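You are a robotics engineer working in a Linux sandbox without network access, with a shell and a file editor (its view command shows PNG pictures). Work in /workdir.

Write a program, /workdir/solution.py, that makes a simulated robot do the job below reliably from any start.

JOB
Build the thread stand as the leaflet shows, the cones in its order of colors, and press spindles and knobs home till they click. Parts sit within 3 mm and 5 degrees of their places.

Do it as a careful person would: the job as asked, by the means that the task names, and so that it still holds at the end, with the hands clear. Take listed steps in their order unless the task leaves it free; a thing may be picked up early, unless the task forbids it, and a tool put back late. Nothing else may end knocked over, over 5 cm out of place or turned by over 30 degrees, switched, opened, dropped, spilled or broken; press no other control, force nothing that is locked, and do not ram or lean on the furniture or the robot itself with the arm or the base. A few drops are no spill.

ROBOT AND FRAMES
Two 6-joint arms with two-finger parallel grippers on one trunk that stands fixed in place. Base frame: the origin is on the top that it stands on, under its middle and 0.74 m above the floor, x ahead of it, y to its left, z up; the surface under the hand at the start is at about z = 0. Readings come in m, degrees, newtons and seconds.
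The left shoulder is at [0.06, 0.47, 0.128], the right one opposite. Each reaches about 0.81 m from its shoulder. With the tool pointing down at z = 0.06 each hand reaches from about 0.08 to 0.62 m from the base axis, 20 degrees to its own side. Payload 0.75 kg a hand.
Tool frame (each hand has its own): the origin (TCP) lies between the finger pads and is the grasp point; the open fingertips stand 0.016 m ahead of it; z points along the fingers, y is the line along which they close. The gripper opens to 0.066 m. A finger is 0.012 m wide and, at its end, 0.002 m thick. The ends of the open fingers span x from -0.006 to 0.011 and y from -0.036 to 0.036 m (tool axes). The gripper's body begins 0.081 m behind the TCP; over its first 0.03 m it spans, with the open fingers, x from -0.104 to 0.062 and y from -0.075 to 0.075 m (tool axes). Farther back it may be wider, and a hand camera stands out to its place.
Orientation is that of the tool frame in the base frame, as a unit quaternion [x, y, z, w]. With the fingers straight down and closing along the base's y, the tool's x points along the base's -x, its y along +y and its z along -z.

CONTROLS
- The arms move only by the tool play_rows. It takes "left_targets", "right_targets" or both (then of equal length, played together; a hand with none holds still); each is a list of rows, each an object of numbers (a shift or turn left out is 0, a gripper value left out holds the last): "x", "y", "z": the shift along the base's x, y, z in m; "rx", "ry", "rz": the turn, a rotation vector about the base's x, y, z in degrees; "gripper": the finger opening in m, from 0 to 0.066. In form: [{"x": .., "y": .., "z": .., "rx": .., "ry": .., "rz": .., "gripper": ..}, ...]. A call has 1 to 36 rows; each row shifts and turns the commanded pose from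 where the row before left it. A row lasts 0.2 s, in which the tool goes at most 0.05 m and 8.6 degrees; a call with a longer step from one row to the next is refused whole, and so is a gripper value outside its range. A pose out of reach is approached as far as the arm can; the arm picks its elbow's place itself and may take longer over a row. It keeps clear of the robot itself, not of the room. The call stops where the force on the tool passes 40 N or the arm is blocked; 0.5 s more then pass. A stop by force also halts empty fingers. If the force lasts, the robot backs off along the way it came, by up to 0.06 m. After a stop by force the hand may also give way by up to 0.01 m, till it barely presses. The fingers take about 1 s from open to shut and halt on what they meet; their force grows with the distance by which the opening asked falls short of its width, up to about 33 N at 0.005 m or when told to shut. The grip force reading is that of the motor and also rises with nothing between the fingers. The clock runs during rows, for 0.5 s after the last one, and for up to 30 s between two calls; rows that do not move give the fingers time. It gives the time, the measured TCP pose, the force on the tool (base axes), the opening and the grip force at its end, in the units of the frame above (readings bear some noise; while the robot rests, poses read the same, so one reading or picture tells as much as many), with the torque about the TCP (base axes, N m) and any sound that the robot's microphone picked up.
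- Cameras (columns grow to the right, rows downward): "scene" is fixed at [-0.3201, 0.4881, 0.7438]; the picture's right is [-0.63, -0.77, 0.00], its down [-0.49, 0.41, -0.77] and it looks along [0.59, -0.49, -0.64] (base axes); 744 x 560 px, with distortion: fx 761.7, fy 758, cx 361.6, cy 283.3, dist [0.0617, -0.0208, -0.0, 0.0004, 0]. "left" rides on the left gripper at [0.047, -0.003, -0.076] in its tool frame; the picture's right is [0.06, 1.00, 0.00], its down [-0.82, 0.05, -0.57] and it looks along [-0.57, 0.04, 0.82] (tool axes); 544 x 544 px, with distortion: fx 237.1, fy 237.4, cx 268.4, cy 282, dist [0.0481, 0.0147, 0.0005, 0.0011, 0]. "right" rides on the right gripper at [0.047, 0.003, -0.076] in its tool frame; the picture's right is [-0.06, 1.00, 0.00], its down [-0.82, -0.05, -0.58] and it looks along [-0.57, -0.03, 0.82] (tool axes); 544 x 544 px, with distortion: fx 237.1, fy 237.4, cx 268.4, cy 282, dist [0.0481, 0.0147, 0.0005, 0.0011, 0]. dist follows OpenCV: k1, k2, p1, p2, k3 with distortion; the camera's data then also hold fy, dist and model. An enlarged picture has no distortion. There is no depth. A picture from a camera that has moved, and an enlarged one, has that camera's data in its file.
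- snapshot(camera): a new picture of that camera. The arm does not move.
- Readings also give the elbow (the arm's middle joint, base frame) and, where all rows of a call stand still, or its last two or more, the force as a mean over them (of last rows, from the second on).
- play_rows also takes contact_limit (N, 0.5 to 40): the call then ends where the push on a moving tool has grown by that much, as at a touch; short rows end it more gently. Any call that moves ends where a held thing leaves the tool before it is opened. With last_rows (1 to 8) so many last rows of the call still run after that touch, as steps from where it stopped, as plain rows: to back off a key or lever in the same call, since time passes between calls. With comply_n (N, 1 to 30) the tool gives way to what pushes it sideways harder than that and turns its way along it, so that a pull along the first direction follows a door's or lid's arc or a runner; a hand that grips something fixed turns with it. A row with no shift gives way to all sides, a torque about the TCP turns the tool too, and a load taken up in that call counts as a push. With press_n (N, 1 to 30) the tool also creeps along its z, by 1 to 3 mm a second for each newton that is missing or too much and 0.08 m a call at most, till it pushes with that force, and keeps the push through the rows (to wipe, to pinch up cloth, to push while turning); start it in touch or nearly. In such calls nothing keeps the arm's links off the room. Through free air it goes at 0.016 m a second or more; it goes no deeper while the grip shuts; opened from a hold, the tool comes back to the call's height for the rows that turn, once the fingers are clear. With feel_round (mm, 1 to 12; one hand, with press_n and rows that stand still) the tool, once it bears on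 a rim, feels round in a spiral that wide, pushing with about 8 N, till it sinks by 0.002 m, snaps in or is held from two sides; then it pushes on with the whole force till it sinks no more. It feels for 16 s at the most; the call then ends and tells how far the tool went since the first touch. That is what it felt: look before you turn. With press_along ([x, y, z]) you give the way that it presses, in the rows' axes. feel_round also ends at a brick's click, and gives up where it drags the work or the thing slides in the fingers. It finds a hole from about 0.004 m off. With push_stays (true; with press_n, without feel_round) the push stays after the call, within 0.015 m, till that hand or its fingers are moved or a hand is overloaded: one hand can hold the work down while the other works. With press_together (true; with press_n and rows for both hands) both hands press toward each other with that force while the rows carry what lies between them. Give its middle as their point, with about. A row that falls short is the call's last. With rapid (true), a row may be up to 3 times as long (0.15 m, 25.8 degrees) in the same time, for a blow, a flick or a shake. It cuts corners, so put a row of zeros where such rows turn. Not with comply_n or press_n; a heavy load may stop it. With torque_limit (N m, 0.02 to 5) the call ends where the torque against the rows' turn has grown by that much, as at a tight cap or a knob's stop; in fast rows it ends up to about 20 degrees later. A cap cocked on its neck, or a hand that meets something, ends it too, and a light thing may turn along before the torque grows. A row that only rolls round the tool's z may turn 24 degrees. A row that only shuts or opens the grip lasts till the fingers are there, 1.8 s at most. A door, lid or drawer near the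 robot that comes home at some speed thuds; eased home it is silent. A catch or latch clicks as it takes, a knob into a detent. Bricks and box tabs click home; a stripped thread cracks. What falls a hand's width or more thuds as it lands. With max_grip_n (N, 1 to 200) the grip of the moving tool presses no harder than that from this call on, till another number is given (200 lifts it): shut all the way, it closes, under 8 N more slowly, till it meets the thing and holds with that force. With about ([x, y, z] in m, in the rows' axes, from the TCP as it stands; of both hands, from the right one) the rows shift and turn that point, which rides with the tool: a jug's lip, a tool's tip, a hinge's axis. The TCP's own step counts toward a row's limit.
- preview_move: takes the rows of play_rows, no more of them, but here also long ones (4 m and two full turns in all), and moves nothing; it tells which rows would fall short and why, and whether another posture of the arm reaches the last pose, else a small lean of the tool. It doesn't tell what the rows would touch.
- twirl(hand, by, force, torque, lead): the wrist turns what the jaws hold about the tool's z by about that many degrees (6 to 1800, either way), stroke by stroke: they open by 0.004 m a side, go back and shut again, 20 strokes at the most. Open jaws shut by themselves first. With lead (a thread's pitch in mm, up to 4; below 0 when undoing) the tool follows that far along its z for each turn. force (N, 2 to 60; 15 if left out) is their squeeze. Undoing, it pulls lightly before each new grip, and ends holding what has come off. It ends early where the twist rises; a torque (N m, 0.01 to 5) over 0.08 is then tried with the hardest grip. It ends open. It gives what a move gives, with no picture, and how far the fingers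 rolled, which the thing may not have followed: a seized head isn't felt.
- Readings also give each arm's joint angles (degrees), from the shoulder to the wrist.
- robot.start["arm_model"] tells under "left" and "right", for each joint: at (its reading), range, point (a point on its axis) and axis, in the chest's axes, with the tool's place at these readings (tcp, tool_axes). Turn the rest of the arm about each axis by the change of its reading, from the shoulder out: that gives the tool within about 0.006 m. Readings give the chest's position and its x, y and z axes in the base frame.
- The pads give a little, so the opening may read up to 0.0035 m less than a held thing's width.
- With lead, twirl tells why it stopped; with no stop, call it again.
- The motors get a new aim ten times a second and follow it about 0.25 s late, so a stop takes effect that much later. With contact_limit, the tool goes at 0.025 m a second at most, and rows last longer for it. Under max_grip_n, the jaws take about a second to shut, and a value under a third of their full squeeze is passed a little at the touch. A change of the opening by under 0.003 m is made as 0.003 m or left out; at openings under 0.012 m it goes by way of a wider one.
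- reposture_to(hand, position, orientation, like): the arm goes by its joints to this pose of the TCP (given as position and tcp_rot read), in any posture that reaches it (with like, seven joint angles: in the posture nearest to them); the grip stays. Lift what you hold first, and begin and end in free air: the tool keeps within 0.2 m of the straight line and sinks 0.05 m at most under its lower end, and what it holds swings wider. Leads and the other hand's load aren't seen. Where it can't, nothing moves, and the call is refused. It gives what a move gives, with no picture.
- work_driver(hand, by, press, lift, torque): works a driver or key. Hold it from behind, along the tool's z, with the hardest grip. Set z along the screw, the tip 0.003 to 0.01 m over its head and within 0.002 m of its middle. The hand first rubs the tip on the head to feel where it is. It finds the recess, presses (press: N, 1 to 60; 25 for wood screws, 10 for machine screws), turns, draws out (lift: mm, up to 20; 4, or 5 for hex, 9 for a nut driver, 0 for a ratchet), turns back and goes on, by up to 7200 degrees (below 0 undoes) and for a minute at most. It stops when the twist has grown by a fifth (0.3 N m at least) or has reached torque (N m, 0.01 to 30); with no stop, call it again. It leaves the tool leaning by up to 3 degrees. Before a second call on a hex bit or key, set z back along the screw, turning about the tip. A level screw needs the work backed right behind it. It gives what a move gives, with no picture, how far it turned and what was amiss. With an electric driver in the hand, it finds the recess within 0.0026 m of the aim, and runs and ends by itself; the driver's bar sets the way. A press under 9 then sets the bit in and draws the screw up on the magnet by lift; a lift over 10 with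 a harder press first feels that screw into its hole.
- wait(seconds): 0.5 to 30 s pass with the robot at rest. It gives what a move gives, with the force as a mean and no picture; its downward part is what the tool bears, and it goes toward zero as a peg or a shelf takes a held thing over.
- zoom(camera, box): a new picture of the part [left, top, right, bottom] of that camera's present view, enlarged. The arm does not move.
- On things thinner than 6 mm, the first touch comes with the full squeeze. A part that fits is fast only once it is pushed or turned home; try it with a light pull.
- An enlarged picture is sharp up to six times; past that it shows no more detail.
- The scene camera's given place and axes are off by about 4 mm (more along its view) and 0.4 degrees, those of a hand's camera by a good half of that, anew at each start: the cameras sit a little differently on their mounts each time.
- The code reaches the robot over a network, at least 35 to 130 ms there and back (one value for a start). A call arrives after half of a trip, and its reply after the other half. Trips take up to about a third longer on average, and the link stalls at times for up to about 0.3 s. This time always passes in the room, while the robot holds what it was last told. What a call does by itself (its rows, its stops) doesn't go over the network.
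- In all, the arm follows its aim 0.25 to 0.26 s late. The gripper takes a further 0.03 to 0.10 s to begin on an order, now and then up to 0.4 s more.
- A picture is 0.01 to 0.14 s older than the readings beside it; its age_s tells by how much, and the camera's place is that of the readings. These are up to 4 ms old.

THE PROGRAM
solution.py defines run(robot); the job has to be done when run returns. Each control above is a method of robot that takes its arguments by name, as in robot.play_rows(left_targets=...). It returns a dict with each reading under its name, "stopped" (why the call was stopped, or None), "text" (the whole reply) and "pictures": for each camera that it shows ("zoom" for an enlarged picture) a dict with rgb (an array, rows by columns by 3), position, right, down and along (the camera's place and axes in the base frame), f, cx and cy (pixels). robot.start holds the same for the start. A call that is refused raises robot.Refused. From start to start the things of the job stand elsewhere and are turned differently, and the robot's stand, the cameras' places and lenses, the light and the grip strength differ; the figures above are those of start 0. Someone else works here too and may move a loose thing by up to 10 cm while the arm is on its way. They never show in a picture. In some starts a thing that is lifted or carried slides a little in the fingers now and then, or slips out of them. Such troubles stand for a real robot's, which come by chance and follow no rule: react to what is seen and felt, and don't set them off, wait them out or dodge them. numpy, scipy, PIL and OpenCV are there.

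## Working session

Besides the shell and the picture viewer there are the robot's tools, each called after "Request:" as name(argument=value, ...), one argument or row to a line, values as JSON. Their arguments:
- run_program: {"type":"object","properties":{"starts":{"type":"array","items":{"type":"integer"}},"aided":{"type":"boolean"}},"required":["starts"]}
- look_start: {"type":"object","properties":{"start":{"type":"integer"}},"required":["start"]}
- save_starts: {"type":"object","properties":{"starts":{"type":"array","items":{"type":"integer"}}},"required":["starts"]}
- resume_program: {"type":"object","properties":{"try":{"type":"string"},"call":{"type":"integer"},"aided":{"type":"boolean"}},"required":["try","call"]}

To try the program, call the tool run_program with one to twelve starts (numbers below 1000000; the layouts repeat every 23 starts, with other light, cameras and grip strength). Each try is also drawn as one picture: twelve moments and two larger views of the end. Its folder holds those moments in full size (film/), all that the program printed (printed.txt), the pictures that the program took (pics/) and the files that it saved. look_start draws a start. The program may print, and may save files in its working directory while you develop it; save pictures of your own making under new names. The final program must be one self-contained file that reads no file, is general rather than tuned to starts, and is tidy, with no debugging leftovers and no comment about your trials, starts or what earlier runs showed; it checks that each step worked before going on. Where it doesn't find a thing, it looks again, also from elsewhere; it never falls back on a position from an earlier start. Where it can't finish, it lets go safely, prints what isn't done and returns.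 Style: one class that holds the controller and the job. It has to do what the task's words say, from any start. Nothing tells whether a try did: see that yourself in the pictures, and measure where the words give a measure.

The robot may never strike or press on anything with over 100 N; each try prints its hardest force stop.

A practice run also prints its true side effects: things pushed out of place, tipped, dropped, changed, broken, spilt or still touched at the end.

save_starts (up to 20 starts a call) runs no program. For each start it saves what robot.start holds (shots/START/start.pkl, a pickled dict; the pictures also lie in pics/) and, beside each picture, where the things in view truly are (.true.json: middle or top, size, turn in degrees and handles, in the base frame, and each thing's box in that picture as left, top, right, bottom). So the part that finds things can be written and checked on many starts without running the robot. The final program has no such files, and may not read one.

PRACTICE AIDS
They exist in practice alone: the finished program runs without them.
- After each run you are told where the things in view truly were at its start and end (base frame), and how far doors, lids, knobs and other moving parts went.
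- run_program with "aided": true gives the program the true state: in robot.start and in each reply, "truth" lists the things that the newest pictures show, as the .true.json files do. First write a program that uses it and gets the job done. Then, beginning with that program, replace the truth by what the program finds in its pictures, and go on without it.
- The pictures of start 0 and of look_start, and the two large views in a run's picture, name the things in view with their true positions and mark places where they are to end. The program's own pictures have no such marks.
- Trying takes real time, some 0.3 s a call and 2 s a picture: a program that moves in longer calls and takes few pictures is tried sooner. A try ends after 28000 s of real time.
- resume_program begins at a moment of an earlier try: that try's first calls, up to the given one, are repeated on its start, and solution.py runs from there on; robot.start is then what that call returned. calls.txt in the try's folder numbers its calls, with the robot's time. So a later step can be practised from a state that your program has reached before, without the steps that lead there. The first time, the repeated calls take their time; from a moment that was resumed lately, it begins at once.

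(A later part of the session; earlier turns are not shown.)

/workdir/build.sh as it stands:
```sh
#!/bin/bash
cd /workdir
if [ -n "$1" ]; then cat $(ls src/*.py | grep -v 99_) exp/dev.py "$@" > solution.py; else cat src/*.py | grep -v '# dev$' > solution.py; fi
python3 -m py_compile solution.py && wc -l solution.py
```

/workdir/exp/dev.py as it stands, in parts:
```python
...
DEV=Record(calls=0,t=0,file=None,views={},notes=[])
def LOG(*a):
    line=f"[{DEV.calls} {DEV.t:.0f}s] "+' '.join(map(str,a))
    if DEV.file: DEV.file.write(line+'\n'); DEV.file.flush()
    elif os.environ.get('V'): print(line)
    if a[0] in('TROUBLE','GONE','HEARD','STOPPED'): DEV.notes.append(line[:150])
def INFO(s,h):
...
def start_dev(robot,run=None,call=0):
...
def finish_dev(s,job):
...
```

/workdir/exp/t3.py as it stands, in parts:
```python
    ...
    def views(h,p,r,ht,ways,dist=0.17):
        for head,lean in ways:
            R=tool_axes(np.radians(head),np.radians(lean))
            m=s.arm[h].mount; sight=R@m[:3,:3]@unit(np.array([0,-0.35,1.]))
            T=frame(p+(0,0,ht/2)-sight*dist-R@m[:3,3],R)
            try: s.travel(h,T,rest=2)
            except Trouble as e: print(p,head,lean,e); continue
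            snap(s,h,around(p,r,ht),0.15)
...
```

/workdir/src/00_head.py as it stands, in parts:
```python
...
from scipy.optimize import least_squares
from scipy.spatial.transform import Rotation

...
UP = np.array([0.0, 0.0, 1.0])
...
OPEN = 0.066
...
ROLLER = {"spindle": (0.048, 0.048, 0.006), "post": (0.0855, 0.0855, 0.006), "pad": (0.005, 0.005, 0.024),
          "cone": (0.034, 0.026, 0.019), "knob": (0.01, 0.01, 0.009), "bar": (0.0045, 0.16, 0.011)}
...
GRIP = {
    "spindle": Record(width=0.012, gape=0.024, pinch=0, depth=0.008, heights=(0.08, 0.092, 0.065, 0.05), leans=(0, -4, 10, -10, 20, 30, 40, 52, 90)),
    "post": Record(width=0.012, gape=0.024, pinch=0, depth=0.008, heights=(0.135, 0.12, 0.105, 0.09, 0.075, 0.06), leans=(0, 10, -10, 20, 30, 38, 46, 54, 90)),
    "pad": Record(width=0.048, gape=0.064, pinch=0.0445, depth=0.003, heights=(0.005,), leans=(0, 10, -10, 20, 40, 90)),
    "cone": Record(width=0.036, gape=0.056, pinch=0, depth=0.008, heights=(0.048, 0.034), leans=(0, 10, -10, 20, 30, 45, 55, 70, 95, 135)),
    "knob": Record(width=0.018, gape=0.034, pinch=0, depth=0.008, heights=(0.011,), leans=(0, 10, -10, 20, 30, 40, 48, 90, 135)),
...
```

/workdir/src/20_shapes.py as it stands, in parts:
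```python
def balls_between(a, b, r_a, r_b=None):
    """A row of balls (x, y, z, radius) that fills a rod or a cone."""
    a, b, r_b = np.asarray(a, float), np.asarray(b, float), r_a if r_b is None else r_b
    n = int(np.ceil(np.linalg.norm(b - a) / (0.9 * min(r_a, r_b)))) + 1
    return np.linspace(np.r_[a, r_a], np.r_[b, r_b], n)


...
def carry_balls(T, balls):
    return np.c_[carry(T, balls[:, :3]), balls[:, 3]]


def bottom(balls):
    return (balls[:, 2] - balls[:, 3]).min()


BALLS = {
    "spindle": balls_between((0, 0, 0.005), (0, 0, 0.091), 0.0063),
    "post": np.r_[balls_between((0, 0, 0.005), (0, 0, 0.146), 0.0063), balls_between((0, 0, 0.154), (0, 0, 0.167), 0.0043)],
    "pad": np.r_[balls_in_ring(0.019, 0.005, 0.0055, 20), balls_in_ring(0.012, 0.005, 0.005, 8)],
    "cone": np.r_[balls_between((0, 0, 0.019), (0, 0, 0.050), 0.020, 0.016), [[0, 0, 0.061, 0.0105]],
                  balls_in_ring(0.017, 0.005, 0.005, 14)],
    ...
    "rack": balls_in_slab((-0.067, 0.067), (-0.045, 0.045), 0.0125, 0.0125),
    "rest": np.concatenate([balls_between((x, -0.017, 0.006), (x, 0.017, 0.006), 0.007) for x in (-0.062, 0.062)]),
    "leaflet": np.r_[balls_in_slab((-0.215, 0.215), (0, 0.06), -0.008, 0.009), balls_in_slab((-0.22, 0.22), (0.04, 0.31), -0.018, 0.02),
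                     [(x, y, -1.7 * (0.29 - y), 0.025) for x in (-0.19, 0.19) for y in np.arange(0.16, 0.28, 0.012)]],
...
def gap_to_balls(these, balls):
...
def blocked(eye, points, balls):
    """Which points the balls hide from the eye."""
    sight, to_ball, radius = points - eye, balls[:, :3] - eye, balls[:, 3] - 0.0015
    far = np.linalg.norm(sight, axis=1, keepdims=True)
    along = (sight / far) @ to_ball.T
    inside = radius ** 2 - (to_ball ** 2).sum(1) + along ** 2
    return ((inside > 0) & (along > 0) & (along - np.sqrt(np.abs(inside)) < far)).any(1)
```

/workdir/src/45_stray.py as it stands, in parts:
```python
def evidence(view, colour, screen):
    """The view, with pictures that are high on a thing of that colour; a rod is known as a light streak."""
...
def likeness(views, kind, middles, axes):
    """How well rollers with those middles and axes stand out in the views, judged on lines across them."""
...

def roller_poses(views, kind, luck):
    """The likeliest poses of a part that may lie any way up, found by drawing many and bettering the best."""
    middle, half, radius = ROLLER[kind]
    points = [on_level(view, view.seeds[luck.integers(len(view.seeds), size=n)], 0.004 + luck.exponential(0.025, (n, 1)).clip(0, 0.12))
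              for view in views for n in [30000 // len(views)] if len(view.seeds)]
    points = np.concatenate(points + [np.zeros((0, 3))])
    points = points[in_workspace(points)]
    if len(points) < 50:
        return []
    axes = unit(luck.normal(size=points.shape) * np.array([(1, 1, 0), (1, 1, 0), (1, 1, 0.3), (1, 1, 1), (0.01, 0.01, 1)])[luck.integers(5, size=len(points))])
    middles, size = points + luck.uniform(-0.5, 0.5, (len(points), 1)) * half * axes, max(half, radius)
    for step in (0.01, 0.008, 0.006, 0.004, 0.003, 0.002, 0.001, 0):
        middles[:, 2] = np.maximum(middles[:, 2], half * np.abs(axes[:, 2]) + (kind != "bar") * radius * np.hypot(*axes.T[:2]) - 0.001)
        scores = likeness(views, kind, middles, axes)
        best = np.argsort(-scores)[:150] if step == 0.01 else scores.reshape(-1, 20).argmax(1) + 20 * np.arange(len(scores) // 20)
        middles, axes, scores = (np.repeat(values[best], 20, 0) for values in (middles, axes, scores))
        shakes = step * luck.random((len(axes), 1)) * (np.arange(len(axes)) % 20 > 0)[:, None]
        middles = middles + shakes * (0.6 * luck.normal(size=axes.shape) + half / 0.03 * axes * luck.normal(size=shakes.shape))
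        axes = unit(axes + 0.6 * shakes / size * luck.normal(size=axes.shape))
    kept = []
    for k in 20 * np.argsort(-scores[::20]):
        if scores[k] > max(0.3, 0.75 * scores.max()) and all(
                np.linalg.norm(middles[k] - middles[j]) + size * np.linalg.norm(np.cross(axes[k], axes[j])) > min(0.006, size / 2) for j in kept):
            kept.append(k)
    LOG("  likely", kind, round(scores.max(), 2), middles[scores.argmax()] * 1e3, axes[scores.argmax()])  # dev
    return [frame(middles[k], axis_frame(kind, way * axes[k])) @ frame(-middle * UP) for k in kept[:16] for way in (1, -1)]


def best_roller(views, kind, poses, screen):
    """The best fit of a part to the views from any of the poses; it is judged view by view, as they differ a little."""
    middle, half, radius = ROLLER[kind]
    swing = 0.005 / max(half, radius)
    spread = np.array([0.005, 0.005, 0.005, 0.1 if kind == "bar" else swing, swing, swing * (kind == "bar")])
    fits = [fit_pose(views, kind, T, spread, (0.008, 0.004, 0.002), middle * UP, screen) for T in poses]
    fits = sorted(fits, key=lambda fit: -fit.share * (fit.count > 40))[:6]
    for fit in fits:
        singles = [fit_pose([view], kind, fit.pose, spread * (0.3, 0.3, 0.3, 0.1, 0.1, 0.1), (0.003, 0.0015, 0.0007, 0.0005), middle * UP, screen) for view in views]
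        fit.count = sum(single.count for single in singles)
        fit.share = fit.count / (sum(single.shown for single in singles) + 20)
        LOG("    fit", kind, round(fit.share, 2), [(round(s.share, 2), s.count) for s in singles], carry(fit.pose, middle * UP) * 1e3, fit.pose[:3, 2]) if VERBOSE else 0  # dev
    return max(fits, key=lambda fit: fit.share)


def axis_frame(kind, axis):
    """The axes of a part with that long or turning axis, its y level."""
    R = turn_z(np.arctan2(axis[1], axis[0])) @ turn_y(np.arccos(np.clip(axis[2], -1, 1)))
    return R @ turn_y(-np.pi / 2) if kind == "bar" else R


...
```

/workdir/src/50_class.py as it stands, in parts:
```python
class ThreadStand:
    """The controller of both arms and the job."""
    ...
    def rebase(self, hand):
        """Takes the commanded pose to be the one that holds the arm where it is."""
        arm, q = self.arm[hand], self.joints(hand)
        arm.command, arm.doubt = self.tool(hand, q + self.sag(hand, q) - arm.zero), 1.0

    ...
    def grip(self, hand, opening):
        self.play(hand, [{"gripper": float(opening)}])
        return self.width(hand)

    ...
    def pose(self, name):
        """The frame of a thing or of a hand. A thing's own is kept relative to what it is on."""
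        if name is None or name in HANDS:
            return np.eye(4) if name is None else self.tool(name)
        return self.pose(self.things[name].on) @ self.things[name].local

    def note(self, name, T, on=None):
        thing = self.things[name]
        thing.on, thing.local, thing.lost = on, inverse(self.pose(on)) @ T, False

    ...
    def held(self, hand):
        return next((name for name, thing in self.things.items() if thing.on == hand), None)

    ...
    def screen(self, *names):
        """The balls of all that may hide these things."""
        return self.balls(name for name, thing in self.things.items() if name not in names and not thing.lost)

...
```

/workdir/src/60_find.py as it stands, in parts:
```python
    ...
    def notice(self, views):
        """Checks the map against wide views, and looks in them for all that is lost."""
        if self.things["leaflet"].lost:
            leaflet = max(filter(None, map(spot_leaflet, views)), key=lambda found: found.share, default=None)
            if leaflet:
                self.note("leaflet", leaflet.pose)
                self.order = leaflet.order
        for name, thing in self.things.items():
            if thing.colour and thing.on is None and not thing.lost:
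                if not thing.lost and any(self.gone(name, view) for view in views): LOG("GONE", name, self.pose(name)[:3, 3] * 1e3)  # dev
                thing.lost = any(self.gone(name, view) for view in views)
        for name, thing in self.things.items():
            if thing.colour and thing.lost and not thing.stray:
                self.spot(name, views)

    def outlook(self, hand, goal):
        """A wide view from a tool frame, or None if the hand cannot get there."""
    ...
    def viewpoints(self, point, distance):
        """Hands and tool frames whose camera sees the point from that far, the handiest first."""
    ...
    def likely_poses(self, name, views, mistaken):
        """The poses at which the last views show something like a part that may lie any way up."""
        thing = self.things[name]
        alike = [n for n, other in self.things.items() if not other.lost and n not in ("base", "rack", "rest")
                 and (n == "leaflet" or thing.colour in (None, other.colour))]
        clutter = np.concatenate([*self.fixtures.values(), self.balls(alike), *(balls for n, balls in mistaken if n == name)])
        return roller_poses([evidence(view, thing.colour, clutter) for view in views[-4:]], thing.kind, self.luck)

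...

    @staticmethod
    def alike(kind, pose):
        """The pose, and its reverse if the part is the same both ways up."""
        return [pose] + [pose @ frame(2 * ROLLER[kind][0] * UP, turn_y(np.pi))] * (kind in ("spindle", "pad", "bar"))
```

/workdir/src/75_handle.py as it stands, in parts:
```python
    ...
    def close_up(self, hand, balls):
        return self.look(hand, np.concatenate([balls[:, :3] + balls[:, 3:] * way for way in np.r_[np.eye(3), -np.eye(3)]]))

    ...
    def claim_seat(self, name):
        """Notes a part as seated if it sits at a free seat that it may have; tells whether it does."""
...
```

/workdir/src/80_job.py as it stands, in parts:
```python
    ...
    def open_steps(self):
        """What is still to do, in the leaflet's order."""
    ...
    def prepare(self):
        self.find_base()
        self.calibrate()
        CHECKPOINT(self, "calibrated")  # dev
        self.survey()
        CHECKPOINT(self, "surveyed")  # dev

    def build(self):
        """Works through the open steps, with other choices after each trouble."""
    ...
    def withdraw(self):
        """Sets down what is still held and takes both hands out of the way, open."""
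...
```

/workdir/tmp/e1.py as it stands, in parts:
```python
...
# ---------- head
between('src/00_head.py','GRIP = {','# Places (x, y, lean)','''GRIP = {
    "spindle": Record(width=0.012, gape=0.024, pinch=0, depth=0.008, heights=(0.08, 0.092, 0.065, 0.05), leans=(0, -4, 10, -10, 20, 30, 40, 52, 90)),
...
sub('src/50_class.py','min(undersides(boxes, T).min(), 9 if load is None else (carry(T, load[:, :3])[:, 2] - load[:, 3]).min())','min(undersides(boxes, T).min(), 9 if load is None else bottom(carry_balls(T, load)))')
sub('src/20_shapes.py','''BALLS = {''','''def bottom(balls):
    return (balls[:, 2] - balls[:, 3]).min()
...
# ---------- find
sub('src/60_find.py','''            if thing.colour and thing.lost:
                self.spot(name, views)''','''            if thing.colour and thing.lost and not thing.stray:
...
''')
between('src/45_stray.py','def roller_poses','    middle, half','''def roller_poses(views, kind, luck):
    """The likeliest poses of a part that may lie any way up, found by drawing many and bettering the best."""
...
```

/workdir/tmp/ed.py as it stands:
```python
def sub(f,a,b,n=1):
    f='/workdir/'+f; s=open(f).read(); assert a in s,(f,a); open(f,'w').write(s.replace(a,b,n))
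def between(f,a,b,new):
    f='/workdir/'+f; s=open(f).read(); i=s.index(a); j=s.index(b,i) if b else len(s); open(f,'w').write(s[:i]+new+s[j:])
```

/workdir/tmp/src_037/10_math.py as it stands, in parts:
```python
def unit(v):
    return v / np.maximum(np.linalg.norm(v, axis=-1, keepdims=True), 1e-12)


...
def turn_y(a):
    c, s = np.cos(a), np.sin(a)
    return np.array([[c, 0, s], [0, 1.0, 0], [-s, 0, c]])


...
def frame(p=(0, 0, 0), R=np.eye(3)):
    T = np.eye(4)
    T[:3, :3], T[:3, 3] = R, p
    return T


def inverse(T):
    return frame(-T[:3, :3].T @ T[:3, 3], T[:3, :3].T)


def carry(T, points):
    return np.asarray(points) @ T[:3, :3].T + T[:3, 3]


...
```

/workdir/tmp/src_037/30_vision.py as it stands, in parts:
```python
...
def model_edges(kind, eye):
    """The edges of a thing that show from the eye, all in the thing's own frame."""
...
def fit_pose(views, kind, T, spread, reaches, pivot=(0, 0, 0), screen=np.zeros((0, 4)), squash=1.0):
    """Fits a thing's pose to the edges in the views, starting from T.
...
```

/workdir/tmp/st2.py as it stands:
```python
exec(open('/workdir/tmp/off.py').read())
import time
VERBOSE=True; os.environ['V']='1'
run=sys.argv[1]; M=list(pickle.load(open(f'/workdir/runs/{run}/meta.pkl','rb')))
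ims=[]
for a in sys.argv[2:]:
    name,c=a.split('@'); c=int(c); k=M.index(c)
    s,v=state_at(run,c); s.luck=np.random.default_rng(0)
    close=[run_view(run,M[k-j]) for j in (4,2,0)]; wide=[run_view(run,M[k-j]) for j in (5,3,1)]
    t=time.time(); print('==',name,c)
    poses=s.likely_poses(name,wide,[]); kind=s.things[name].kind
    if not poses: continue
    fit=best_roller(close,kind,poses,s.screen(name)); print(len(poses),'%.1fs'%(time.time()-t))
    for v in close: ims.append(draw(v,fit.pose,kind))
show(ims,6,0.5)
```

View /workdir/tmp/m.png

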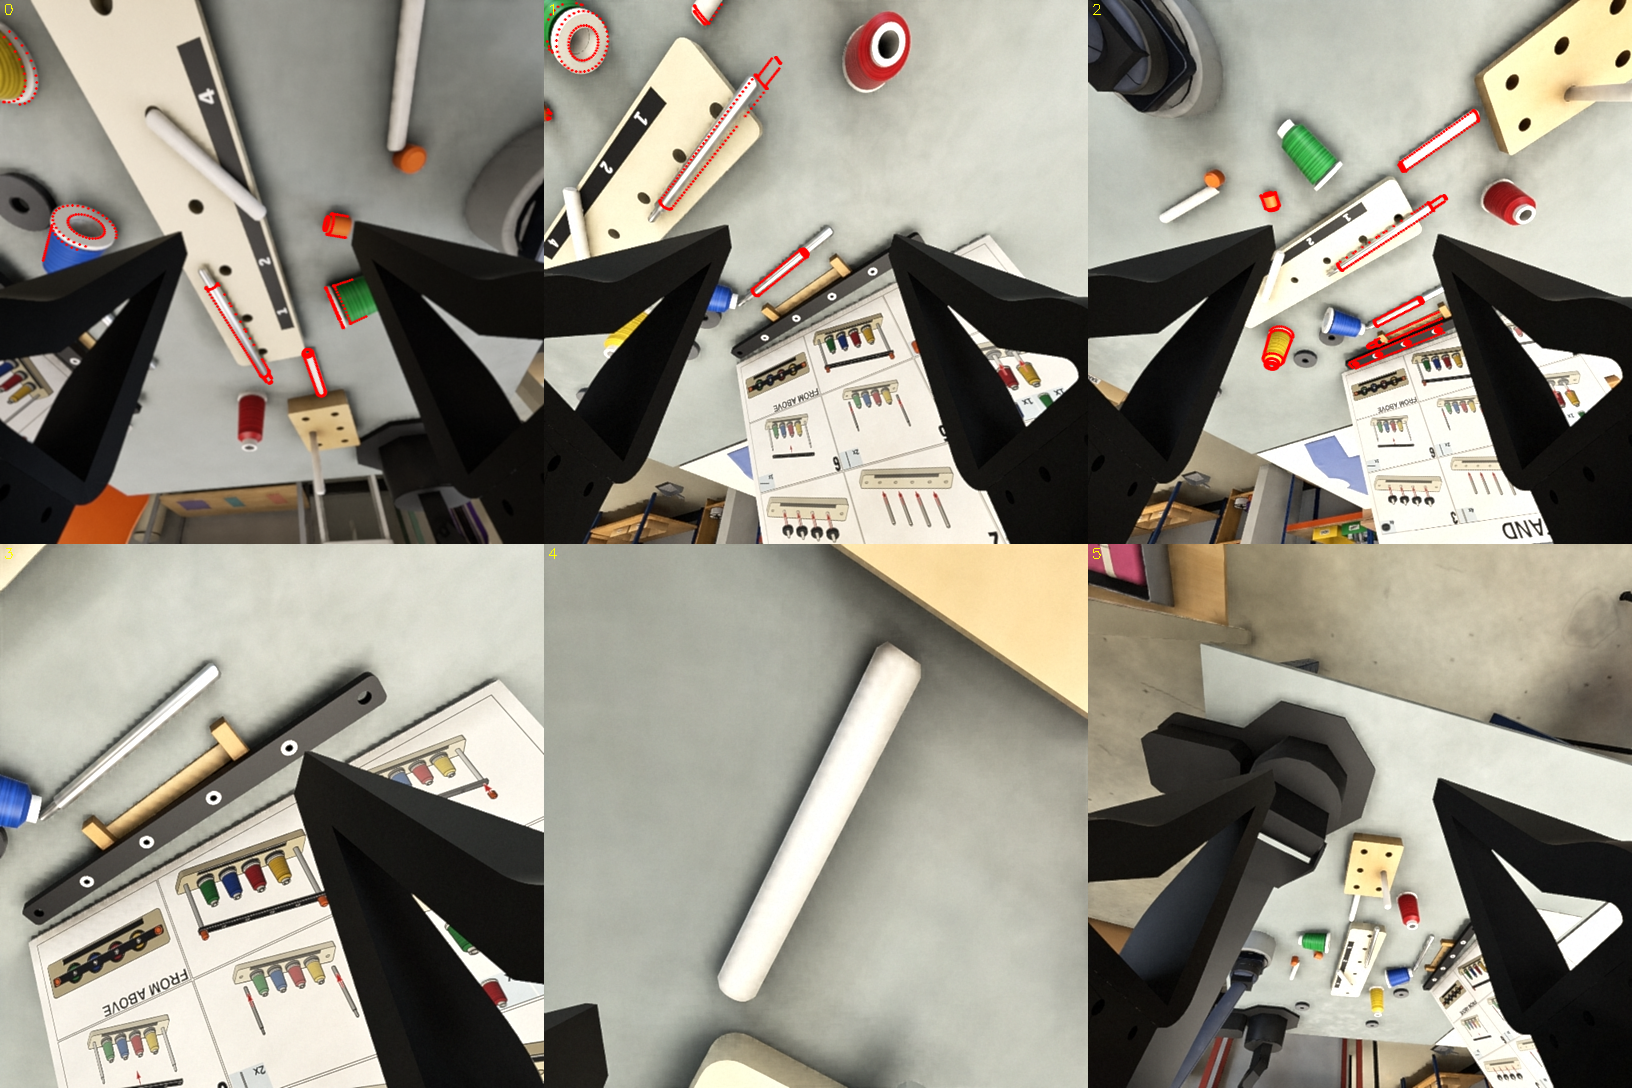

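```bash
cd /workdir && python3 - <<'EOF'
import sys; sys.path.insert(0,'tmp')
from ed import *
between('src/45_stray.py','def best_roller','def axis_frame','''def best_roller(views, kind, poses, screen, solid):
    """The best fit of a part to the views from any of the poses, or None; it is judged view by view, as they differ a little."""
    middle, half, radius = ROLLER[kind]
    swing, pivot = 0.005 / max(half, radius), middle * UP
    spread = np.array([0.005, 0.005, 0.005, 0.1 if kind == "bar" else swing, swing, swing * (kind == "bar")])

    def fitted(poses):
        fits = [fit_pose(views, kind, T, spread, (0.008, 0.004, 0.002), pivot, screen) for T in poses]
        balls = [carry_balls(fit.pose, BALLS[kind]) for fit in fits]
        return sorted((fit for fit, own in zip(fits, balls) if min(bottom(own), gap_to_balls(own, solid)) > -0.008), key=lambda fit: -fit.count)[:4]

    fits = fitted(poses)
    if fits and half > 0.04:
        along = np.eye(3)[0 if kind == "bar" else 2]
        fits = fits[:2] + fitted([T @ frame(d * along) for T in (fits[0].pose, reverse(kind, fits[0].pose)) for d in np.arange(-0.5 * half, 0.5 * half, 0.008)])
    for fit in fits:
        singles = [fit_pose([view], kind, fit.pose, spread * (0.3, 0.3, 0.3, 0.1, 0.1, 0.1), (0.003, 0.0015, 0.0007, 0.0005), pivot, screen) for view in views]
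        due = [max(single.shown, 0.7 * len(model_edges(kind, carry(inverse(fit.pose), view.pose[:3, 3])))) for single, view in zip(singles, views)]
        fit.share = sum(single.count for single in singles) / sum(due)
        LOG("    fit", kind, round(fit.share, 2), [(round(s.share, 2), s.count) for s in singles], carry(fit.pose, pivot) * 1e3, fit.pose[:3, 2]) if VERBOSE else 0  # dev
    return max(fits, key=lambda fit: fit.share, default=None)


def reverse(kind, pose):
    return pose @ frame(2 * ROLLER[kind][0] * UP, turn_y(np.pi))


''')
sub('src/45_stray.py','def roller_poses(views, kind, luck):\n    """The likeliest poses of a part that may lie any way up, found by drawing many and bettering the best."""',
 'def roller_poses(views, kind, solid, luck):\n    """The likeliest poses, outside the solid balls, of a part that may lie any way up, found by drawing many and bettering the best."""')
sub('src/45_stray.py','''        scores = likeness(views, kind, middles, axes)
''','''        cores = middles[:, None] + half * np.linspace(-0.8, 0.8, 5)[:, None] * axes[:, None]
        distance, nearest = tree.query(cores, distance_upper_bound=0.03)
        scores = likeness(views, kind, middles, axes) - (distance < np.r_[solid[:, 3], 0][nearest]).mean(1)
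''')
sub('src/45_stray.py',''' * half * axes, max(half, radius)
''',''' * half * axes, max(half, radius)
    tree = cKDTree(solid[:, :3])
''')
sub('src/00_head.py','from scipy.spatial.transform','from scipy.spatial import cKDTree\nfrom scipy.spatial.transform')
between('src/60_find.py','        return roller_poses(','    @staticmethod\n    def alike','''        return roller_poses([evidence(view, thing.colour, clutter) for view in views[-4:]], thing.kind, self.balls(["base", "rack", "rest"]), self.luck)

    def inspect(self, name, views, mistaken):
        """Looks closely, from three sides, at what is most like a lost part, and notes its pose if it is that part."""
        kind, sides, close, at = self.things[name].kind, [], [], None
        middle, half, _ = ROLLER[kind]
        poses = self.likely_poses(name, views, mistaken)
        for _ in range(7):
            if poses and (at is None or np.linalg.norm(carry(poses[0], middle * UP) - at) > 0.035 + half / 2):
                sides, close = [], []
            if not poses or len(close) == 3:
                break
            at, points = carry(poses[0], middle * UP), carry(poses[0], BALLS[kind][:, :3])
            for hand, T in self.viewpoints(at, 0.21 + half / 2):
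                eye = (T @ self.arm[hand].mount)[:3, 3]
                if all(unit(eye - at) @ side < 0.9 for side in sides) and blocked(eye, points, self.screen(name, "base", "rest")).mean() < 0.35:
                    break
            else:
                break
            sides.append(unit(eye - at))
            view = self.outlook(hand, T)
            if view:
                views.append(view)
                self.notice([view])
                poses = self.likely_poses(name, views, mistaken)
                close += [self.close_up(hand, carry_balls(T, BALLS[kind]) + (0, 0, 0, 0.012 + half / 5)) for T in poses[:1]]
        if poses and self.things[name].lost:
            fit = best_roller(close or views[-2:], kind, poses, self.screen(name), self.balls(["base", "rack"]))
            LOG("inspected", name, len(close), *((round(fit.share, 2), carry(fit.pose, middle * UP) * 1e3, fit.pose[:3, 2]) if fit else [carry(poses[0], middle * UP) * 1e3]))  # dev
            if fit and fit.share > 0.5:
                self.note(name, max(self.alike(kind, fit.pose), key=lambda T: T[2, 2]))
                self.things[name].stray = True
                self.claim_seat(name)
            else:
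                mistaken.append((name, carry_balls(poses[0], BALLS[kind])))

''')
sub('src/60_find.py','[pose @ frame(2 * ROLLER[kind][0] * UP, turn_y(np.pi))]','[reverse(kind, pose)]')
sub('src/60_find.py','if thing.colour and thing.on is None and not thing.lost:','if thing.colour and thing.on is None and not thing.lost and self.pose(name)[2, 2] > 0.4:')
sub('src/20_shapes.py','''    "rest": np.concatenate([balls_between((x, -0.017, 0.006), (x, 0.017, 0.006), 0.007) for x in (-0.062, 0.062)]),''',
'''    "rest": np.concatenate([balls_between((x, -0.017, 0.006), (x, 0.017, 0.006), 0.007) for x in (-0.062, 0.062)]
                           + [balls_between((-0.055, 0, 0.002), (0.055, 0, 0.002), 0.005)]),''')
sub('tmp/st2.py','s.screen(name));',"s.screen(name),s.balls(['base','rack']));")
sub('tmp/st2.py','    for v in close:','    for v in close if fit else []:')
EOF
python3 tmp/st2.py 040_start24 "spindle 1@404" "post 1@453" "post 2@465" "spindle 4@591" "bar@356" "post 2@555" | cut -c1-150
```

```text
== spindle 1 404
[0 0s]   likely spindle 0.87 [210.64 204.33   9.17] [ 0.09 -1.    0.02]
[0 0s]     fit spindle 0.68 [(0.76, 105), (0.55, 76), (0.75, 90)] [210.17 206.49   6.14] [-0.07  1.   -0.01]
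[0 0s]     fit spindle 0.68 [(0.75, 104), (0.55, 76), (0.75, 90)] [210.17 206.49   6.14] [-0.07  1.   -0.  ]
[0 0s]     fit spindle 0.68 [(0.75, 104), (0.55, 76), (0.75, 90)] [210.2  206.23   6.11] [-0.06  1.   -0.01]
[0 0s]     fit spindle 0.68 [(0.76, 105), (0.55, 76), (0.75, 90)] [210.16 206.5    6.14] [-0.07  1.   -0.01]
[0 0s]     fit spindle 0.79 [(0.8, 94), (0.82, 96), (0.75, 89)] [210.21 205.83   6.17] [ 0.07 -1.   -0.  ]
[0 0s]     fit spindle 0.79 [(0.8, 94), (0.82, 96), (0.75, 89)] [210.2  206.04   6.16] [ 0.07 -1.    0.  ]
32 1.5s
== post 1 453
[0 0s]   likely post 0.74 [295.66  61.99  25.47] [-0.1   0.99  0.05]
[0 0s]     fit post 0.33 [(0.47, 87), (0.41, 63), (0.0, 0)] [280.17  81.24  21.39] [-0.1   0.99 -0.  ]
[0 0s]     fit post 0.57 [(0.76, 115), (0.77, 132), (0.0, 0)] [277.88  84.54  26.01] [ 0.11 -0.99 -0.01]
[0 0s]     fit post 0.52 [(0.66, 98), (0.75, 129), (0.0, 0)] [279.41  86.01  21.77] [ 0.11 -0.99 -0.  ]
[0 0s]     fit post 0.5 [(0.68, 79), (0.86, 97), (0.0, 0)] [277.89 104.95  20.74] [-0.1   0.99 -0.01]
[0 0s]     fit post 0.53 [(0.65, 96), (0.77, 129), (0.0, 0)] [279.15  86.71  21.72] [ 0.11 -0.99 -0.03]
[0 0s]     fit post 0.18 [(0.26, 47), (0.22, 33), (0.0, 0)] [278.8   80.6   20.88] [-0.07  1.   -0.02]
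32 1.8s
== post 2 465
[0 0s]   likely post 0.75 [218.82  52.77  17.18] [ 0.03 -1.   -0.01]
[0 0s]     fit post 0.4 [(0.37, 46), (0.23, 34), (0.79, 73)] [223.11  49.17  27.92] [-0.05  1.    0.  ]
[0 0s]     fit post 0.41 [(0.48, 51), (0.42, 53), (0.36, 46)] [259.43 -91.4   24.68] [-0.55  0.84  0.  ]
[0 0s]     fit post 0.33 [(0.27, 41), (0.26, 47), (0.46, 72)] [228.7   13.02  22.73] [-0.04  1.   -0.  ]
[0 0s]     fit post 0.24 [(0.1, 19), (0.19, 28), (0.43, 71)] [228.7   16.28  22.51] [ 0.02 -1.    0.03]
[0 0s]     fit post 0.31 [(0.21, 39), (0.25, 38), (0.49, 76)] [228.93  27.98  21.65] [ 0.03 -1.    0.02]
[0 0s]     fit post 0.38 [(0.28, 35), (0.26, 38), (0.78, 72)] [227.37  50.04  22.36] [-0.06  1.    0.01]
32 2.0s
== spindle 4 591
[0 0s]   likely spindle 0.8 [246.22 -69.65  25.88] [ 0.53 -0.85  0.06]
[0 0s]     fit spindle 0.7 [(0.52, 61), (0.8, 111), (0.76, 105)] [247.58 -74.19  27.53] [-0.55  0.83 -0.  ]
[0 0s]     fit spindle 0.7 [(0.52, 61), (0.79, 110), (0.76, 105)] [247.6  -74.22  27.52] [-0.55  0.83 -0.  ]
[0 0s]     fit spindle 0.7 [(0.53, 62), (0.79, 110), (0.76, 105)] [247.57 -74.18  27.53] [-0.55  0.83 -0.  ]
[0 0s]     fit spindle 0.7 [(0.52, 61), (0.79, 110), (0.76, 105)] [247.62 -74.24  27.54] [-0.55  0.83 -0.  ]
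[0 0s]     fit spindle 0.7 [(0.52, 61), (0.79, 110), (0.76, 105)] [247.6  -74.22  27.53] [-0.55  0.83 -0.  ]
[0 0s]     fit spindle 0.69 [(0.64, 87), (0.72, 84), (0.73, 85)] [247.79 -74.58  27.26] [ 0.55 -0.84 -0.01]
32 1.6s
== bar 356
[0 0s]   likely bar 0.67 [473.29  50.24  52.75] [-0.16  0.98  0.15]
[0 0s]     fit bar 0.51 [(0.53, 144), (0.45, 112), (0.55, 151)] [478.74  61.08  36.35] [ 0.13 -0.    0.99]
[0 0s]     fit bar 0.51 [(0.53, 144), (0.45, 112), (0.55, 151)] [478.74  61.08  36.35] [ 0.13 -0.    0.99]
[0 0s]     fit bar 0.82 [(0.81, 219), (0.85, 210), (0.79, 216)] [486.48  62.73  32.35] [-0.06  0.03 -1.  ]
[0 0s]     fit bar 0.7 [(0.74, 200), (0.62, 153), (0.75, 204)] [489.24  60.49  27.09] [-0.02 -0.04 -1.  ]
[0 0s]     fit bar 0.72 [(0.67, 184), (0.78, 191), (0.7, 186)] [481.86  67.62  30.38] [ 0.1  -0.03  0.99]
[0 0s]     fit bar 0.69 [(0.65, 180), (0.69, 185), (0.73, 178)] [489.53   1.06  30.89] [-0.06  0.02 -1.  ]
32 3.4s
== post 2 555
[0 0s]   likely post 0.8 [503.06 109.76  23.2 ] [ 0.07 -0.99 -0.15]
[0 0s]     fit post 0.29 [(0.33, 62), (0.28, 51), (0.24, 25)] [508.04  43.38  23.02] [-0.1   0.99  0.1 ]
[0 0s]     fit post 0.3 [(0.36, 38), (0.37, 56), (0.22, 40)] [499.97 109.34  33.35] [ 0.14 -0.97 -0.2 ]
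[0 0s]     fit post 0.37 [(0.42, 51), (0.35, 52), (0.36, 48)] [503.61  76.51  28.63] [ 0.12 -0.98 -0.16]
[0 0s]     fit post 0.36 [(0.45, 53), (0.32, 49), (0.34, 49)] [501.39  83.65  31.52] [ 0.11 -0.98 -0.15]
[0 0s]     fit post 0.33 [(0.33, 59), (0.31, 57), (0.35, 39)] [503.76  56.6   28.31] [-0.1   0.99  0.09]
[0 0s]     fit post 0.37 [(0.44, 55), (0.35, 52), (0.37, 42)] [504.39  69.56  27.6 ] [ 0.11 -0.98 -0.15]
32 2.5s
```

View /workdir/tmp/m.png

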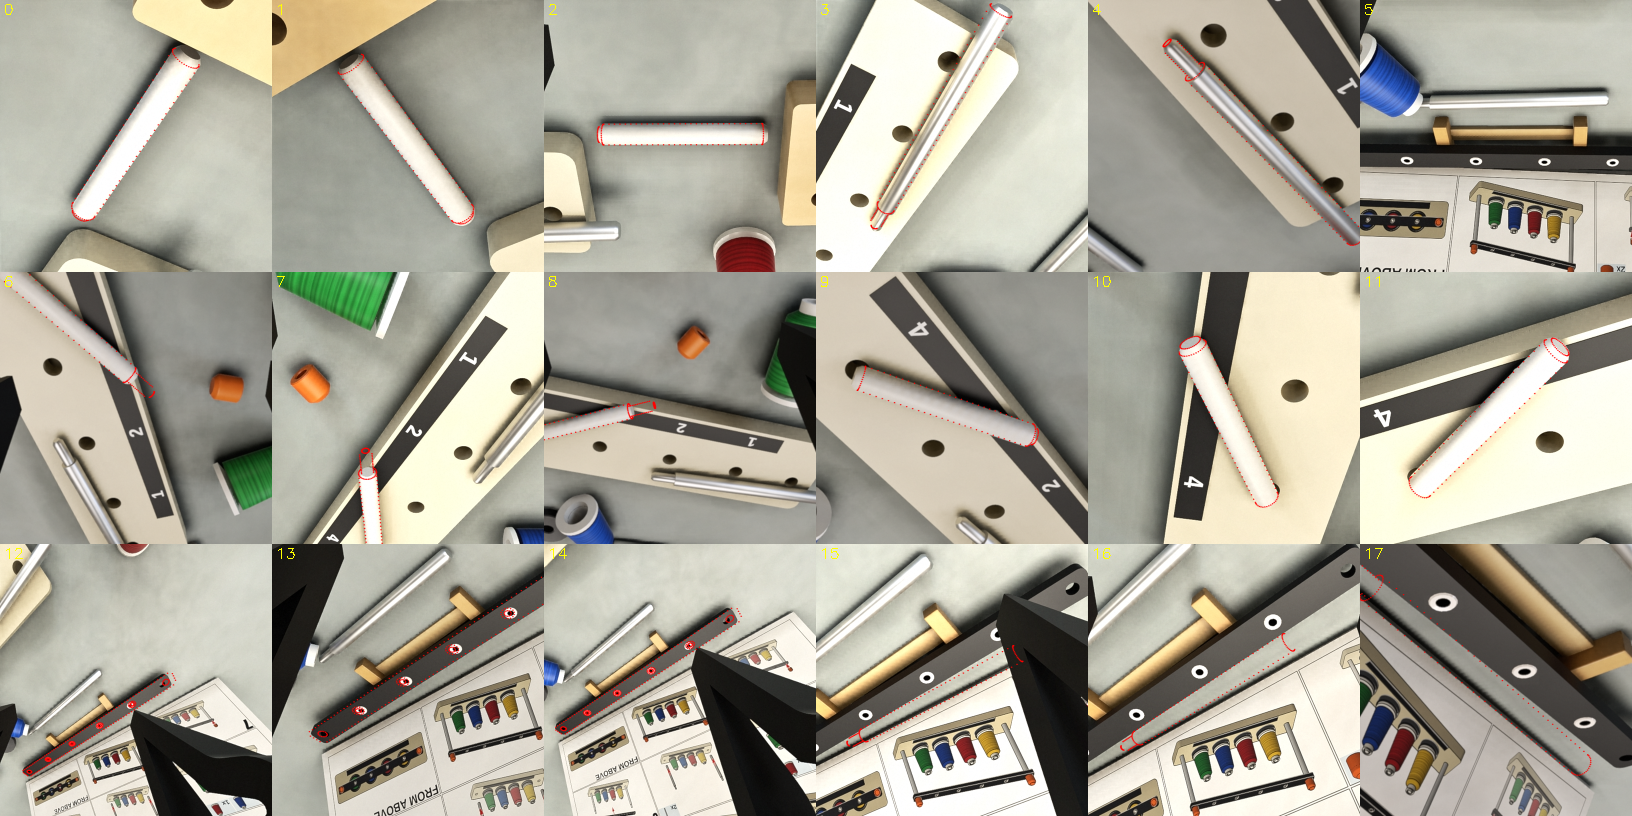

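```bash
cd /workdir && python3 - <<'EOF'
import sys; sys.path.insert(0,'tmp')
from ed import *
sub('src/45_stray.py','''        along = np.eye(3)[0 if kind == "bar" else 2]
        fits = fits[:2] + fitted([T @ frame(d * along) for T in (fits[0].pose, reverse(kind, fits[0].pose)) for d in np.arange(-0.5 * half, 0.5 * half, 0.008)])''',
'''        along, ways = (np.eye(3)[0], [fits[0].pose]) if kind == "bar" else (UP, [fits[0].pose, reverse(kind, fits[0].pose)])
        fits = fits[:2] + fitted([T @ frame(d * along) for T in ways for d in np.arange(-0.5 * half, 0.5 * half, 0.008)])''')
sub('src/60_find.py','(kind in ("spindle", "pad", "bar"))','(kind in ("spindle", "pad"))')
EOF
cat > exp/inj.py <<'EOF'
def inject(s,robot,chance,seed=0,kinds=None):
    rng=np.random.default_rng(int(abs(robot.start['left_position'][0]*1e4+robot.start['right_position'][1]*1e6))+seed)
    travel,play=ThreadStand.travel,ThreadStand.play; seen=set()
    def travel2(self,hand,goal,**o):
        name=self.held(hand)
        if name and name not in seen:
            seen.add(name); kind=self.things[name].kind
            if rng.random()<chance and (kinds is None or kind in kinds):
                def cut(self,hand,rows,**o):
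                    ThreadStand.play=play
                    k=int(min(len(rows)-1,len(rows)*rng.uniform(0.05,0.95)))
                    rows=[dict(r) for r in rows[:k+3]]; rows[k]['gripper']=min(GRIP[kind].width+0.012,OPEN)
                    play(self,hand,rows,**o); self.grip(hand,GRIP[kind].pinch); self.rebase(hand)
                    LOG('INJECT',name,self.pose(name)[:3,3]*1e3); DEV.drops.append(name); raise RuntimeError('cut '+name)
                ThreadStand.play=cut
        try: return travel(self,hand,goal,**o)
        finally: ThreadStand.play=play
    ThreadStand.travel=travel2; DEV.drops=[]
EOF
cat > exp/fi.py <<'EOF'
def run(robot):
    s=start_dev(robot); inject(s,robot,0.3,SEED)
    def job():
        s.prepare(); s.build(); s.withdraw()
        if s.open_steps(): raise RuntimeError(str(s.open_steps()[:2]))
    finish_dev(s,job)
SEED=0
EOF
sed -i "s/if a\[0\] in('TROUBLE','GONE','HEARD','STOPPED'): DEV.notes.append(line\[:150\])/if a[0] in('TROUBLE','GONE','STOPPED'): DEV.notes.append(line[:90])/" exp/dev.py
./build.sh exp/inj.py exp/fi.py
```

```text
1957 solution.py
```

Request:
run_program(
  starts=[25,27],
)

```text
start 25: the program ran to its end; ended at 2402 s after 1362 calls; force stops 0; side effects: none; picture: runs/041_start25/film.png
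truly, at the start (base frame, m): thread stand base middle [0.296, -0.018, 0.011], turned -89.0 degrees; felt pad middle [0.382, -0.292, 0.005], turned 57.0 degrees; embroidery cone middle [0.507, -0.227, 0.035], turned 78.0 degrees; felt pad middle [0.082, -0.218, 0.005], turned 67.0 degrees; embroidery cone middle [0.123, 0.105, 0.035], turned -98.0 degrees; felt pad middle [0.198, -0.353, 0.005], turned 115.0 degrees; embroidery cone middle [0.387, 0.191, 0.035], turned 109.0 degrees; felt pad middle [0.27, -0.433, 0.005], turned -153.0 degrees; embroidery cone middle [0.396, 0.303, 0.035], turned 81.0 degrees; thread guide bar middle [0.466, -0.022, 0.017], turned -92.0 degrees; guide post middle [0.319, 0.344, 0.091], turned -116.0 degrees; guide post middle [0.279, 0.263, 0.091], turned -116.0 degrees; spindle middle [0.279, 0.363, 0.053], turned -116.0 degrees; spindle middle [0.259, 0.323, 0.053], turned -116.0 degrees; spindle middle [0.239, 0.283, 0.053], turned -116.0 degrees; spindle middle [0.299, 0.303, 0.053], turned -116.0 degrees
truly, at the end (base frame, m): thread stand base middle [0.296, -0.018, 0.011], turned -89.0 degrees; felt pad middle [0.3, 0.076, 0.026], turned -55.0 degrees; embroidery cone middle [0.301, 0.076, 0.066], turned 112.0 degrees; felt pad middle [0.301, 0.013, 0.026], turned -68.0 degrees; embroidery cone middle [0.301, 0.013, 0.066], turned -79.0 degrees; felt pad middle [0.304, -0.111, 0.026], turned 158.0 degrees; embroidery cone middle [0.302, -0.049, 0.066], turned 80.0 degrees; felt pad middle [0.303, -0.048, 0.026], turned -110.0 degrees; embroidery cone middle [0.305, -0.111, 0.066], turned -107.0 degrees; thread guide bar middle [0.302, -0.017, 0.161], turned -89.0 degrees; guide post middle [0.299, 0.131, 0.092],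 turned -150.0 degrees; guide post middle [0.305, -0.165, 0.092], turned -162.0 degrees; spindle middle [0.304, -0.11, 0.054], turned -122.0 degrees; spindle middle [0.303, -0.049, 0.054], turned -124.0 degrees; spindle middle [0.301, 0.013, 0.054], turned -157.0 degrees; spindle middle [0.3, 0.076, 0.054], turned 148.0 degrees
solution.py:1551: RuntimeWarning: invalid value encountered in arccos
  LOG("pick", name, hand, "lean %.0f" % np.degrees(np.arccos(-grasp.hold[2, 2])), "cost %.1f" % grasp.total, "" if grasp.stop is None else f"stop {grasp.stop[:3, 3] * 1e3} {grasp.stop[:3, 2]}", "gape", grasp.gape, np.array(grasp.out).ravel() * 1e3)  # dev
[331 539s] TROUBLE the pad 3 did not go in
[421 670s] TROUBLE cut pad 2
[912 1682s] GONE blue cone [382.38 191.46  -1.55]
[965 1782s] STOPPED stopped in row 1 (right hand): the held thing left the tool; the comma
[997 1835s] TROUBLE cut green cone
[1174 2118s] TROUBLE the post 1 did not go in
[1193 2138s] TROUBLE the post 1 did not go in
finished calls 1362 cpu 268

start 27: the program ran to its end; ended at 1780 s after 868 calls; force stops 0; side effects: none; picture: runs/041_start27/film.png
truly, at the start (base frame, m): thread stand base middle [0.218, -0.045, 0.011], turned -91.0 degrees; felt pad middle [0.347, -0.198, 0.005], turned -61.0 degrees; embroidery cone middle [0.578, -0.285, 0.035], turned 26.0 degrees; felt pad middle [0.1, -0.337, 0.005], turned 117.0 degrees; embroidery cone middle [0.381, 0.09, 0.035], turned -100.0 degrees; felt pad middle [0.261, -0.271, 0.005], turned 56.0 degrees; embroidery cone middle [0.458, -0.337, 0.035], turned -175.0 degrees; felt pad middle [0.28, -0.359, 0.005], turned -99.0 degrees; embroidery cone middle [0.338, 0.19, 0.035], turned -140.0 degrees; thread guide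 bar middle [0.462, 0.023, 0.017], turned -97.0 degrees; guide post middle [0.25, 0.288, 0.091], turned -92.0 degrees; guide post middle [0.247, 0.198, 0.091], turned -92.0 degrees; spindle middle [0.206, 0.289, 0.053], turned -92.0 degrees; spindle middle [0.204, 0.244, 0.053], turned -92.0 degrees; spindle middle [0.203, 0.199, 0.053], turned -92.0 degrees; spindle middle [0.248, 0.243, 0.053], turned -92.0 degrees
truly, at the end (base frame, m): thread stand base middle [0.218, -0.045, 0.011], turned -91.0 degrees; felt pad middle [0.347, -0.198, 0.005], turned -61.0 degrees; embroidery cone middle [0.578, -0.285, 0.035], turned 26.0 degrees; felt pad middle [0.1, -0.337, 0.005], turned 117.0 degrees; embroidery cone middle [0.381, 0.09, 0.035], turned -100.0 degrees; felt pad middle [0.261, -0.271, 0.005], turned 56.0 degrees; felt pad middle [0.28, -0.359, 0.005], turned -99.0 degrees; embroidery cone middle [0.338, 0.19, 0.035], turned -140.0 degrees; thread guide bar middle [0.462, 0.023, 0.017], turned -97.0 degrees; guide post middle [0.249, 0.289, 0.091], turned -92.0 degrees; guide post middle [0.246, 0.199, 0.091], turned -92.0 degrees; spindle middle [0.223, -0.138, 0.055], turned -127.0 degrees; spindle middle [0.203, 0.246, 0.053], turned -103.0 degrees; spindle middle [0.223, -0.076, 0.055], turned -170.0 degrees; spindle middle [0.224, -0.014, 0.055], turned -101.0 degrees; post knob middle [0.418, -0.188, 0.01], turned 114.0 degrees
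[101 211s] TROUBLE the spindle 4 did not go in
[135 260s] TROUBLE cut spindle 2
[817 1695s] TROUBLE cut spindle 1
[865 1763s] TROUBLE no spindle can be taken
[865 1763s] TROUBLE no spindle can be taken
[865 1763s] TROUBLE no spindle can be taken
[865 1763s] TROUBLE no spindle can be taken
[865 1763s] TROUBLE no spindle can be taken
GAVE UP: [('fit', 'spindle', 1), ('press home', 'spindle', 4)] calls 868 cpu 286
```

```bash
cd /workdir; cat > tmp/lg.sh <<'EOF'
#!/bin/bash
# lg.sh RUN from to [pattern to exclude]
awk -v a=$2 -v b=$3 '{c=substr($1,2)+0; if(c>=a&&c<=b) print}' /workdir/runs/$1/log.txt | grep -vE "checkpoint${4:+|$4}" | sed -E 's/\] \[[^]]*\]$/]/; s/  +/ /g; s/\[ /[/g' | cut -c1-${W:-140}
EOF
chmod +x tmp/lg.sh; tmp/lg.sh 041_start27 135 870 "measure|push|at grasp|width|lowered" | awk '/likely/{n++; if(n>8 && n%8) next} {print}' | uniq | head -90
```

```text
[135 260s] INJECT spindle 2 [197.89 244.23 91.33]
[135 260s] TROUBLE cut spindle 2
[139 266s] likely spindle 0.69 [196.67 246.29 97.45]
[141 271s] likely spindle 0.78 [199.34 246.38 72.3 ]
[144 276s] likely spindle 0.81 [173.05 20.62 16.56]
[148 285s] likely spindle 0.87 [176.77 31.27 20.55]
[152 297s] likely spindle 0.88 [175.8 25.06 20.51]
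[155 302s] likely spindle 0.85 [175.26 -6.49 19.43]
[156 302s] inspected spindle 2 3 0.31 [172.11 25.72 18.23]
[158 309s] likely spindle 0.78 [172.3 -109.47 31.45]
[160 315s] likely spindle 0.82 [172.36 -108.23 27.57]
[168 331s] inspected spindle 2 3 0.4 [171.15 -94.16 18.67]
[189 379s] likely spindle 0.67 [668.4 575.89 66.65]
[196 387s] inspected spindle 2 1 0.0 [388.64 445.53 100.06]
[215 437s] likely spindle 0.69 [187.75 460.33 99.99]
[223 452s] inspected spindle 2 1 0.0 [572.17 589.07 44.85]
[240 482s] inspected spindle 2 0 0.45 [622.53 543.18 70.96]
[242 487s] likely spindle 0.6 [488.55 -45.79 6.32]
[263 525s] inspected spindle 2 0 0.46 [728.88 -405.66 25.11]
[269 544s] likely spindle 0.62 [409.73 47.64 33.7 ]
[287 573s] inspected spindle 2 0 0.45 [723.53 -341.5 24.37]
[295 589s] likely spindle 0.69 [424.05 -534.09 77.26]
[314 622s] inspected spindle 2 1 0.0 [195.65 253.53 63.83]
[323 643s] likely spindle 0.64 [695.62 330.98 37.25]
[324 643s] inspected spindle 2 0 0.07 [649.32 528.41 148.79]
[327 651s] inspected spindle 2 0 0.49 [638.5 234.5 25.52]
[347 693s] likely spindle 0.67 [376.27 -584.42 47.93]
[351 697s] inspected spindle 2 1 0.09 [369.51 -452.45 73.33]
[373 746s] likely spindle 0.69 [711.62 349.79 119.8 ]
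[377 752s] inspected spindle 2 1 0.0 [543.93 -476.03 54.22]
[400 804s] likely spindle 0.68 [471.63 2.78 37.24]
[405 814s] inspected spindle 2 2 0.17 [468.64 28.89 37.06]
[424 850s] inspected spindle 2 0 0.38 [696.78 -393.52 70.43]
[427 860s] likely spindle 0.68 [156.98 55.78 59.82]
[453 913s] inspected spindle 2 1 0.0 [272.15 572.19 124.88]
[456 921s] likely spindle 0.57 [659.78 -355.29 118.5 ]
[470 944s] inspected spindle 2 2 0.23 [631.54 570.07 121.95]
[481 968s] likely spindle 0.58 [451.15 -47.96 49.57]
[497 1003s] inspected spindle 2 2 0.19 [467.63 -3.1 36.34]
[508 1026s] likely spindle 0.49 [485.48 96.62 49.13]
[520 1046s] inspected spindle 2 0 0.37 [673.66 -398.56 123.96]
[530 1066s] inspected spindle 2 0 0.43 [692.66 -144.43 2.02]
[535 1081s] likely spindle 0.69 [417.22 41.17 34.72]
[555 1113s] inspected spindle 2 2 0.27 [729.08 -396.68 22.89]
[557 1119s] inspected spindle 2 0 0.4 [193.16 31.35 61.34]
[559 1124s] likely spindle 0.63 [411.94 -39.44 46.53]
[583 1171s] inspected spindle 2 1 0.15 [680.92 651.24 25.68]
[586 1180s] likely spindle 0.58 [469.64 31.02 58.84]
[612 1237s] inspected spindle 2 1 0.4 [700.4 -468.21 36.63]
[615 1247s] likely spindle 0.67 [691.82 -461.06 37.8 ]
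[640 1300s] inspected spindle 2 1 0.0 [314.8 -217.83 122. ]
[642 1305s] likely spindle 0.69 [552. -330.91 123.76]
[666 1350s] inspected spindle 2 1 0.0 [465.73 -48.69 44.91]
[669 1358s] likely spindle 0.5 [432.41 -22.63 40.71]
[688 1387s] inspected spindle 2 0 0.22 [699.55 576.25 40.19]
[694 1407s] likely spindle 0.72 [-56.6 -408.89 37.45]
[718 1478s] inspected spindle 2 2 0.17 [-38.28 -544.58 40.35]
[722 1495s] likely spindle 0.7 [-90.48 -163.45 119.91]
[735 1512s] inspected spindle 2 0 0.42 [-79.93 -22.72 9.17]
[745 1540s] inspected spindle 2 1 0.4 [698.31 465.48 27.94]
[748 1548s] likely spindle 0.6 [573.24 255.55 98.17]
[766 1582s] inspected spindle 2 3 0.36 [503.97 80.84 72.45]
[775 1607s] likely spindle 0.5 [690.44 -501.61 104.54]
[794 1643s] inspected spindle 2 1 0.0 [454.65 -483.78 108.13]
[801 1658s] likely spindle 0.66 [693.74 -89.8 41.01]
[802 1658s] inspected spindle 2 0 0.41 [660.09 -161.53 37.23]
[804 1663s] inspected spindle 2 0 0.51 [689.07 -157.61 5.27]
[804 1663s] pick spindle 1 left lean 10 cost 0.9 gape 0.024 [0. 0. 40.]
[815 1688s] hold spindle 1 0.66 59 moved [0.04 -0.21 0.21] [-0.06 -0.13 0.01] w 10.4
[815 1688s] mate spindle 1 3 cost 0.5 0
[817 1695s] INJECT spindle 1 [223.75 -80.67 36.98]
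[817 1695s] TROUBLE cut spindle 1
[819 1697s] hold spindle 1 0.65 62 moved [3.22 0.17 12.6 ] [-1.11 -0.02 0.21] w 10.4
[819 1697s] mate spindle 1 3 cost 0.5 0
[822 1700s] hold spindle 1 0.52 50 moved [-0.53 0.03 3.26] [1.24 -0.03 -0.23] w 10.4
[833 1714s] try [-0.3 -0. 2. ] [-0.7 1.4 -1.6] [-0.1 0.7 -3.7]
[837 1718s] pick spindle 3 left lean 0 cost 3.6 gape 0.024 [0. 0. 40.]
[845 1734s] hold spindle 3 0.69 59 moved [0.57 0.16 0.23] [-0.08 -0.43 0. ] w 10.4
[845 1734s] mate spindle 3 2 cost 0.0 0
[849 1744s] hold spindle 3 0.51 44 moved [0.02 -0.07 -0.01] [-0.01 0.02 -0. ] w 10.4
[861 1758s] try [0.3 -0.1 1.9] [0.8 -0.7 1.2] [0.3 0.2 -2.3]
[865 1763s] TROUBLE no spindle can be taken
[868 1780s] GAVE UP: [('fit', 'spindle', 1), ('press home', 'spindle', 4)]
```

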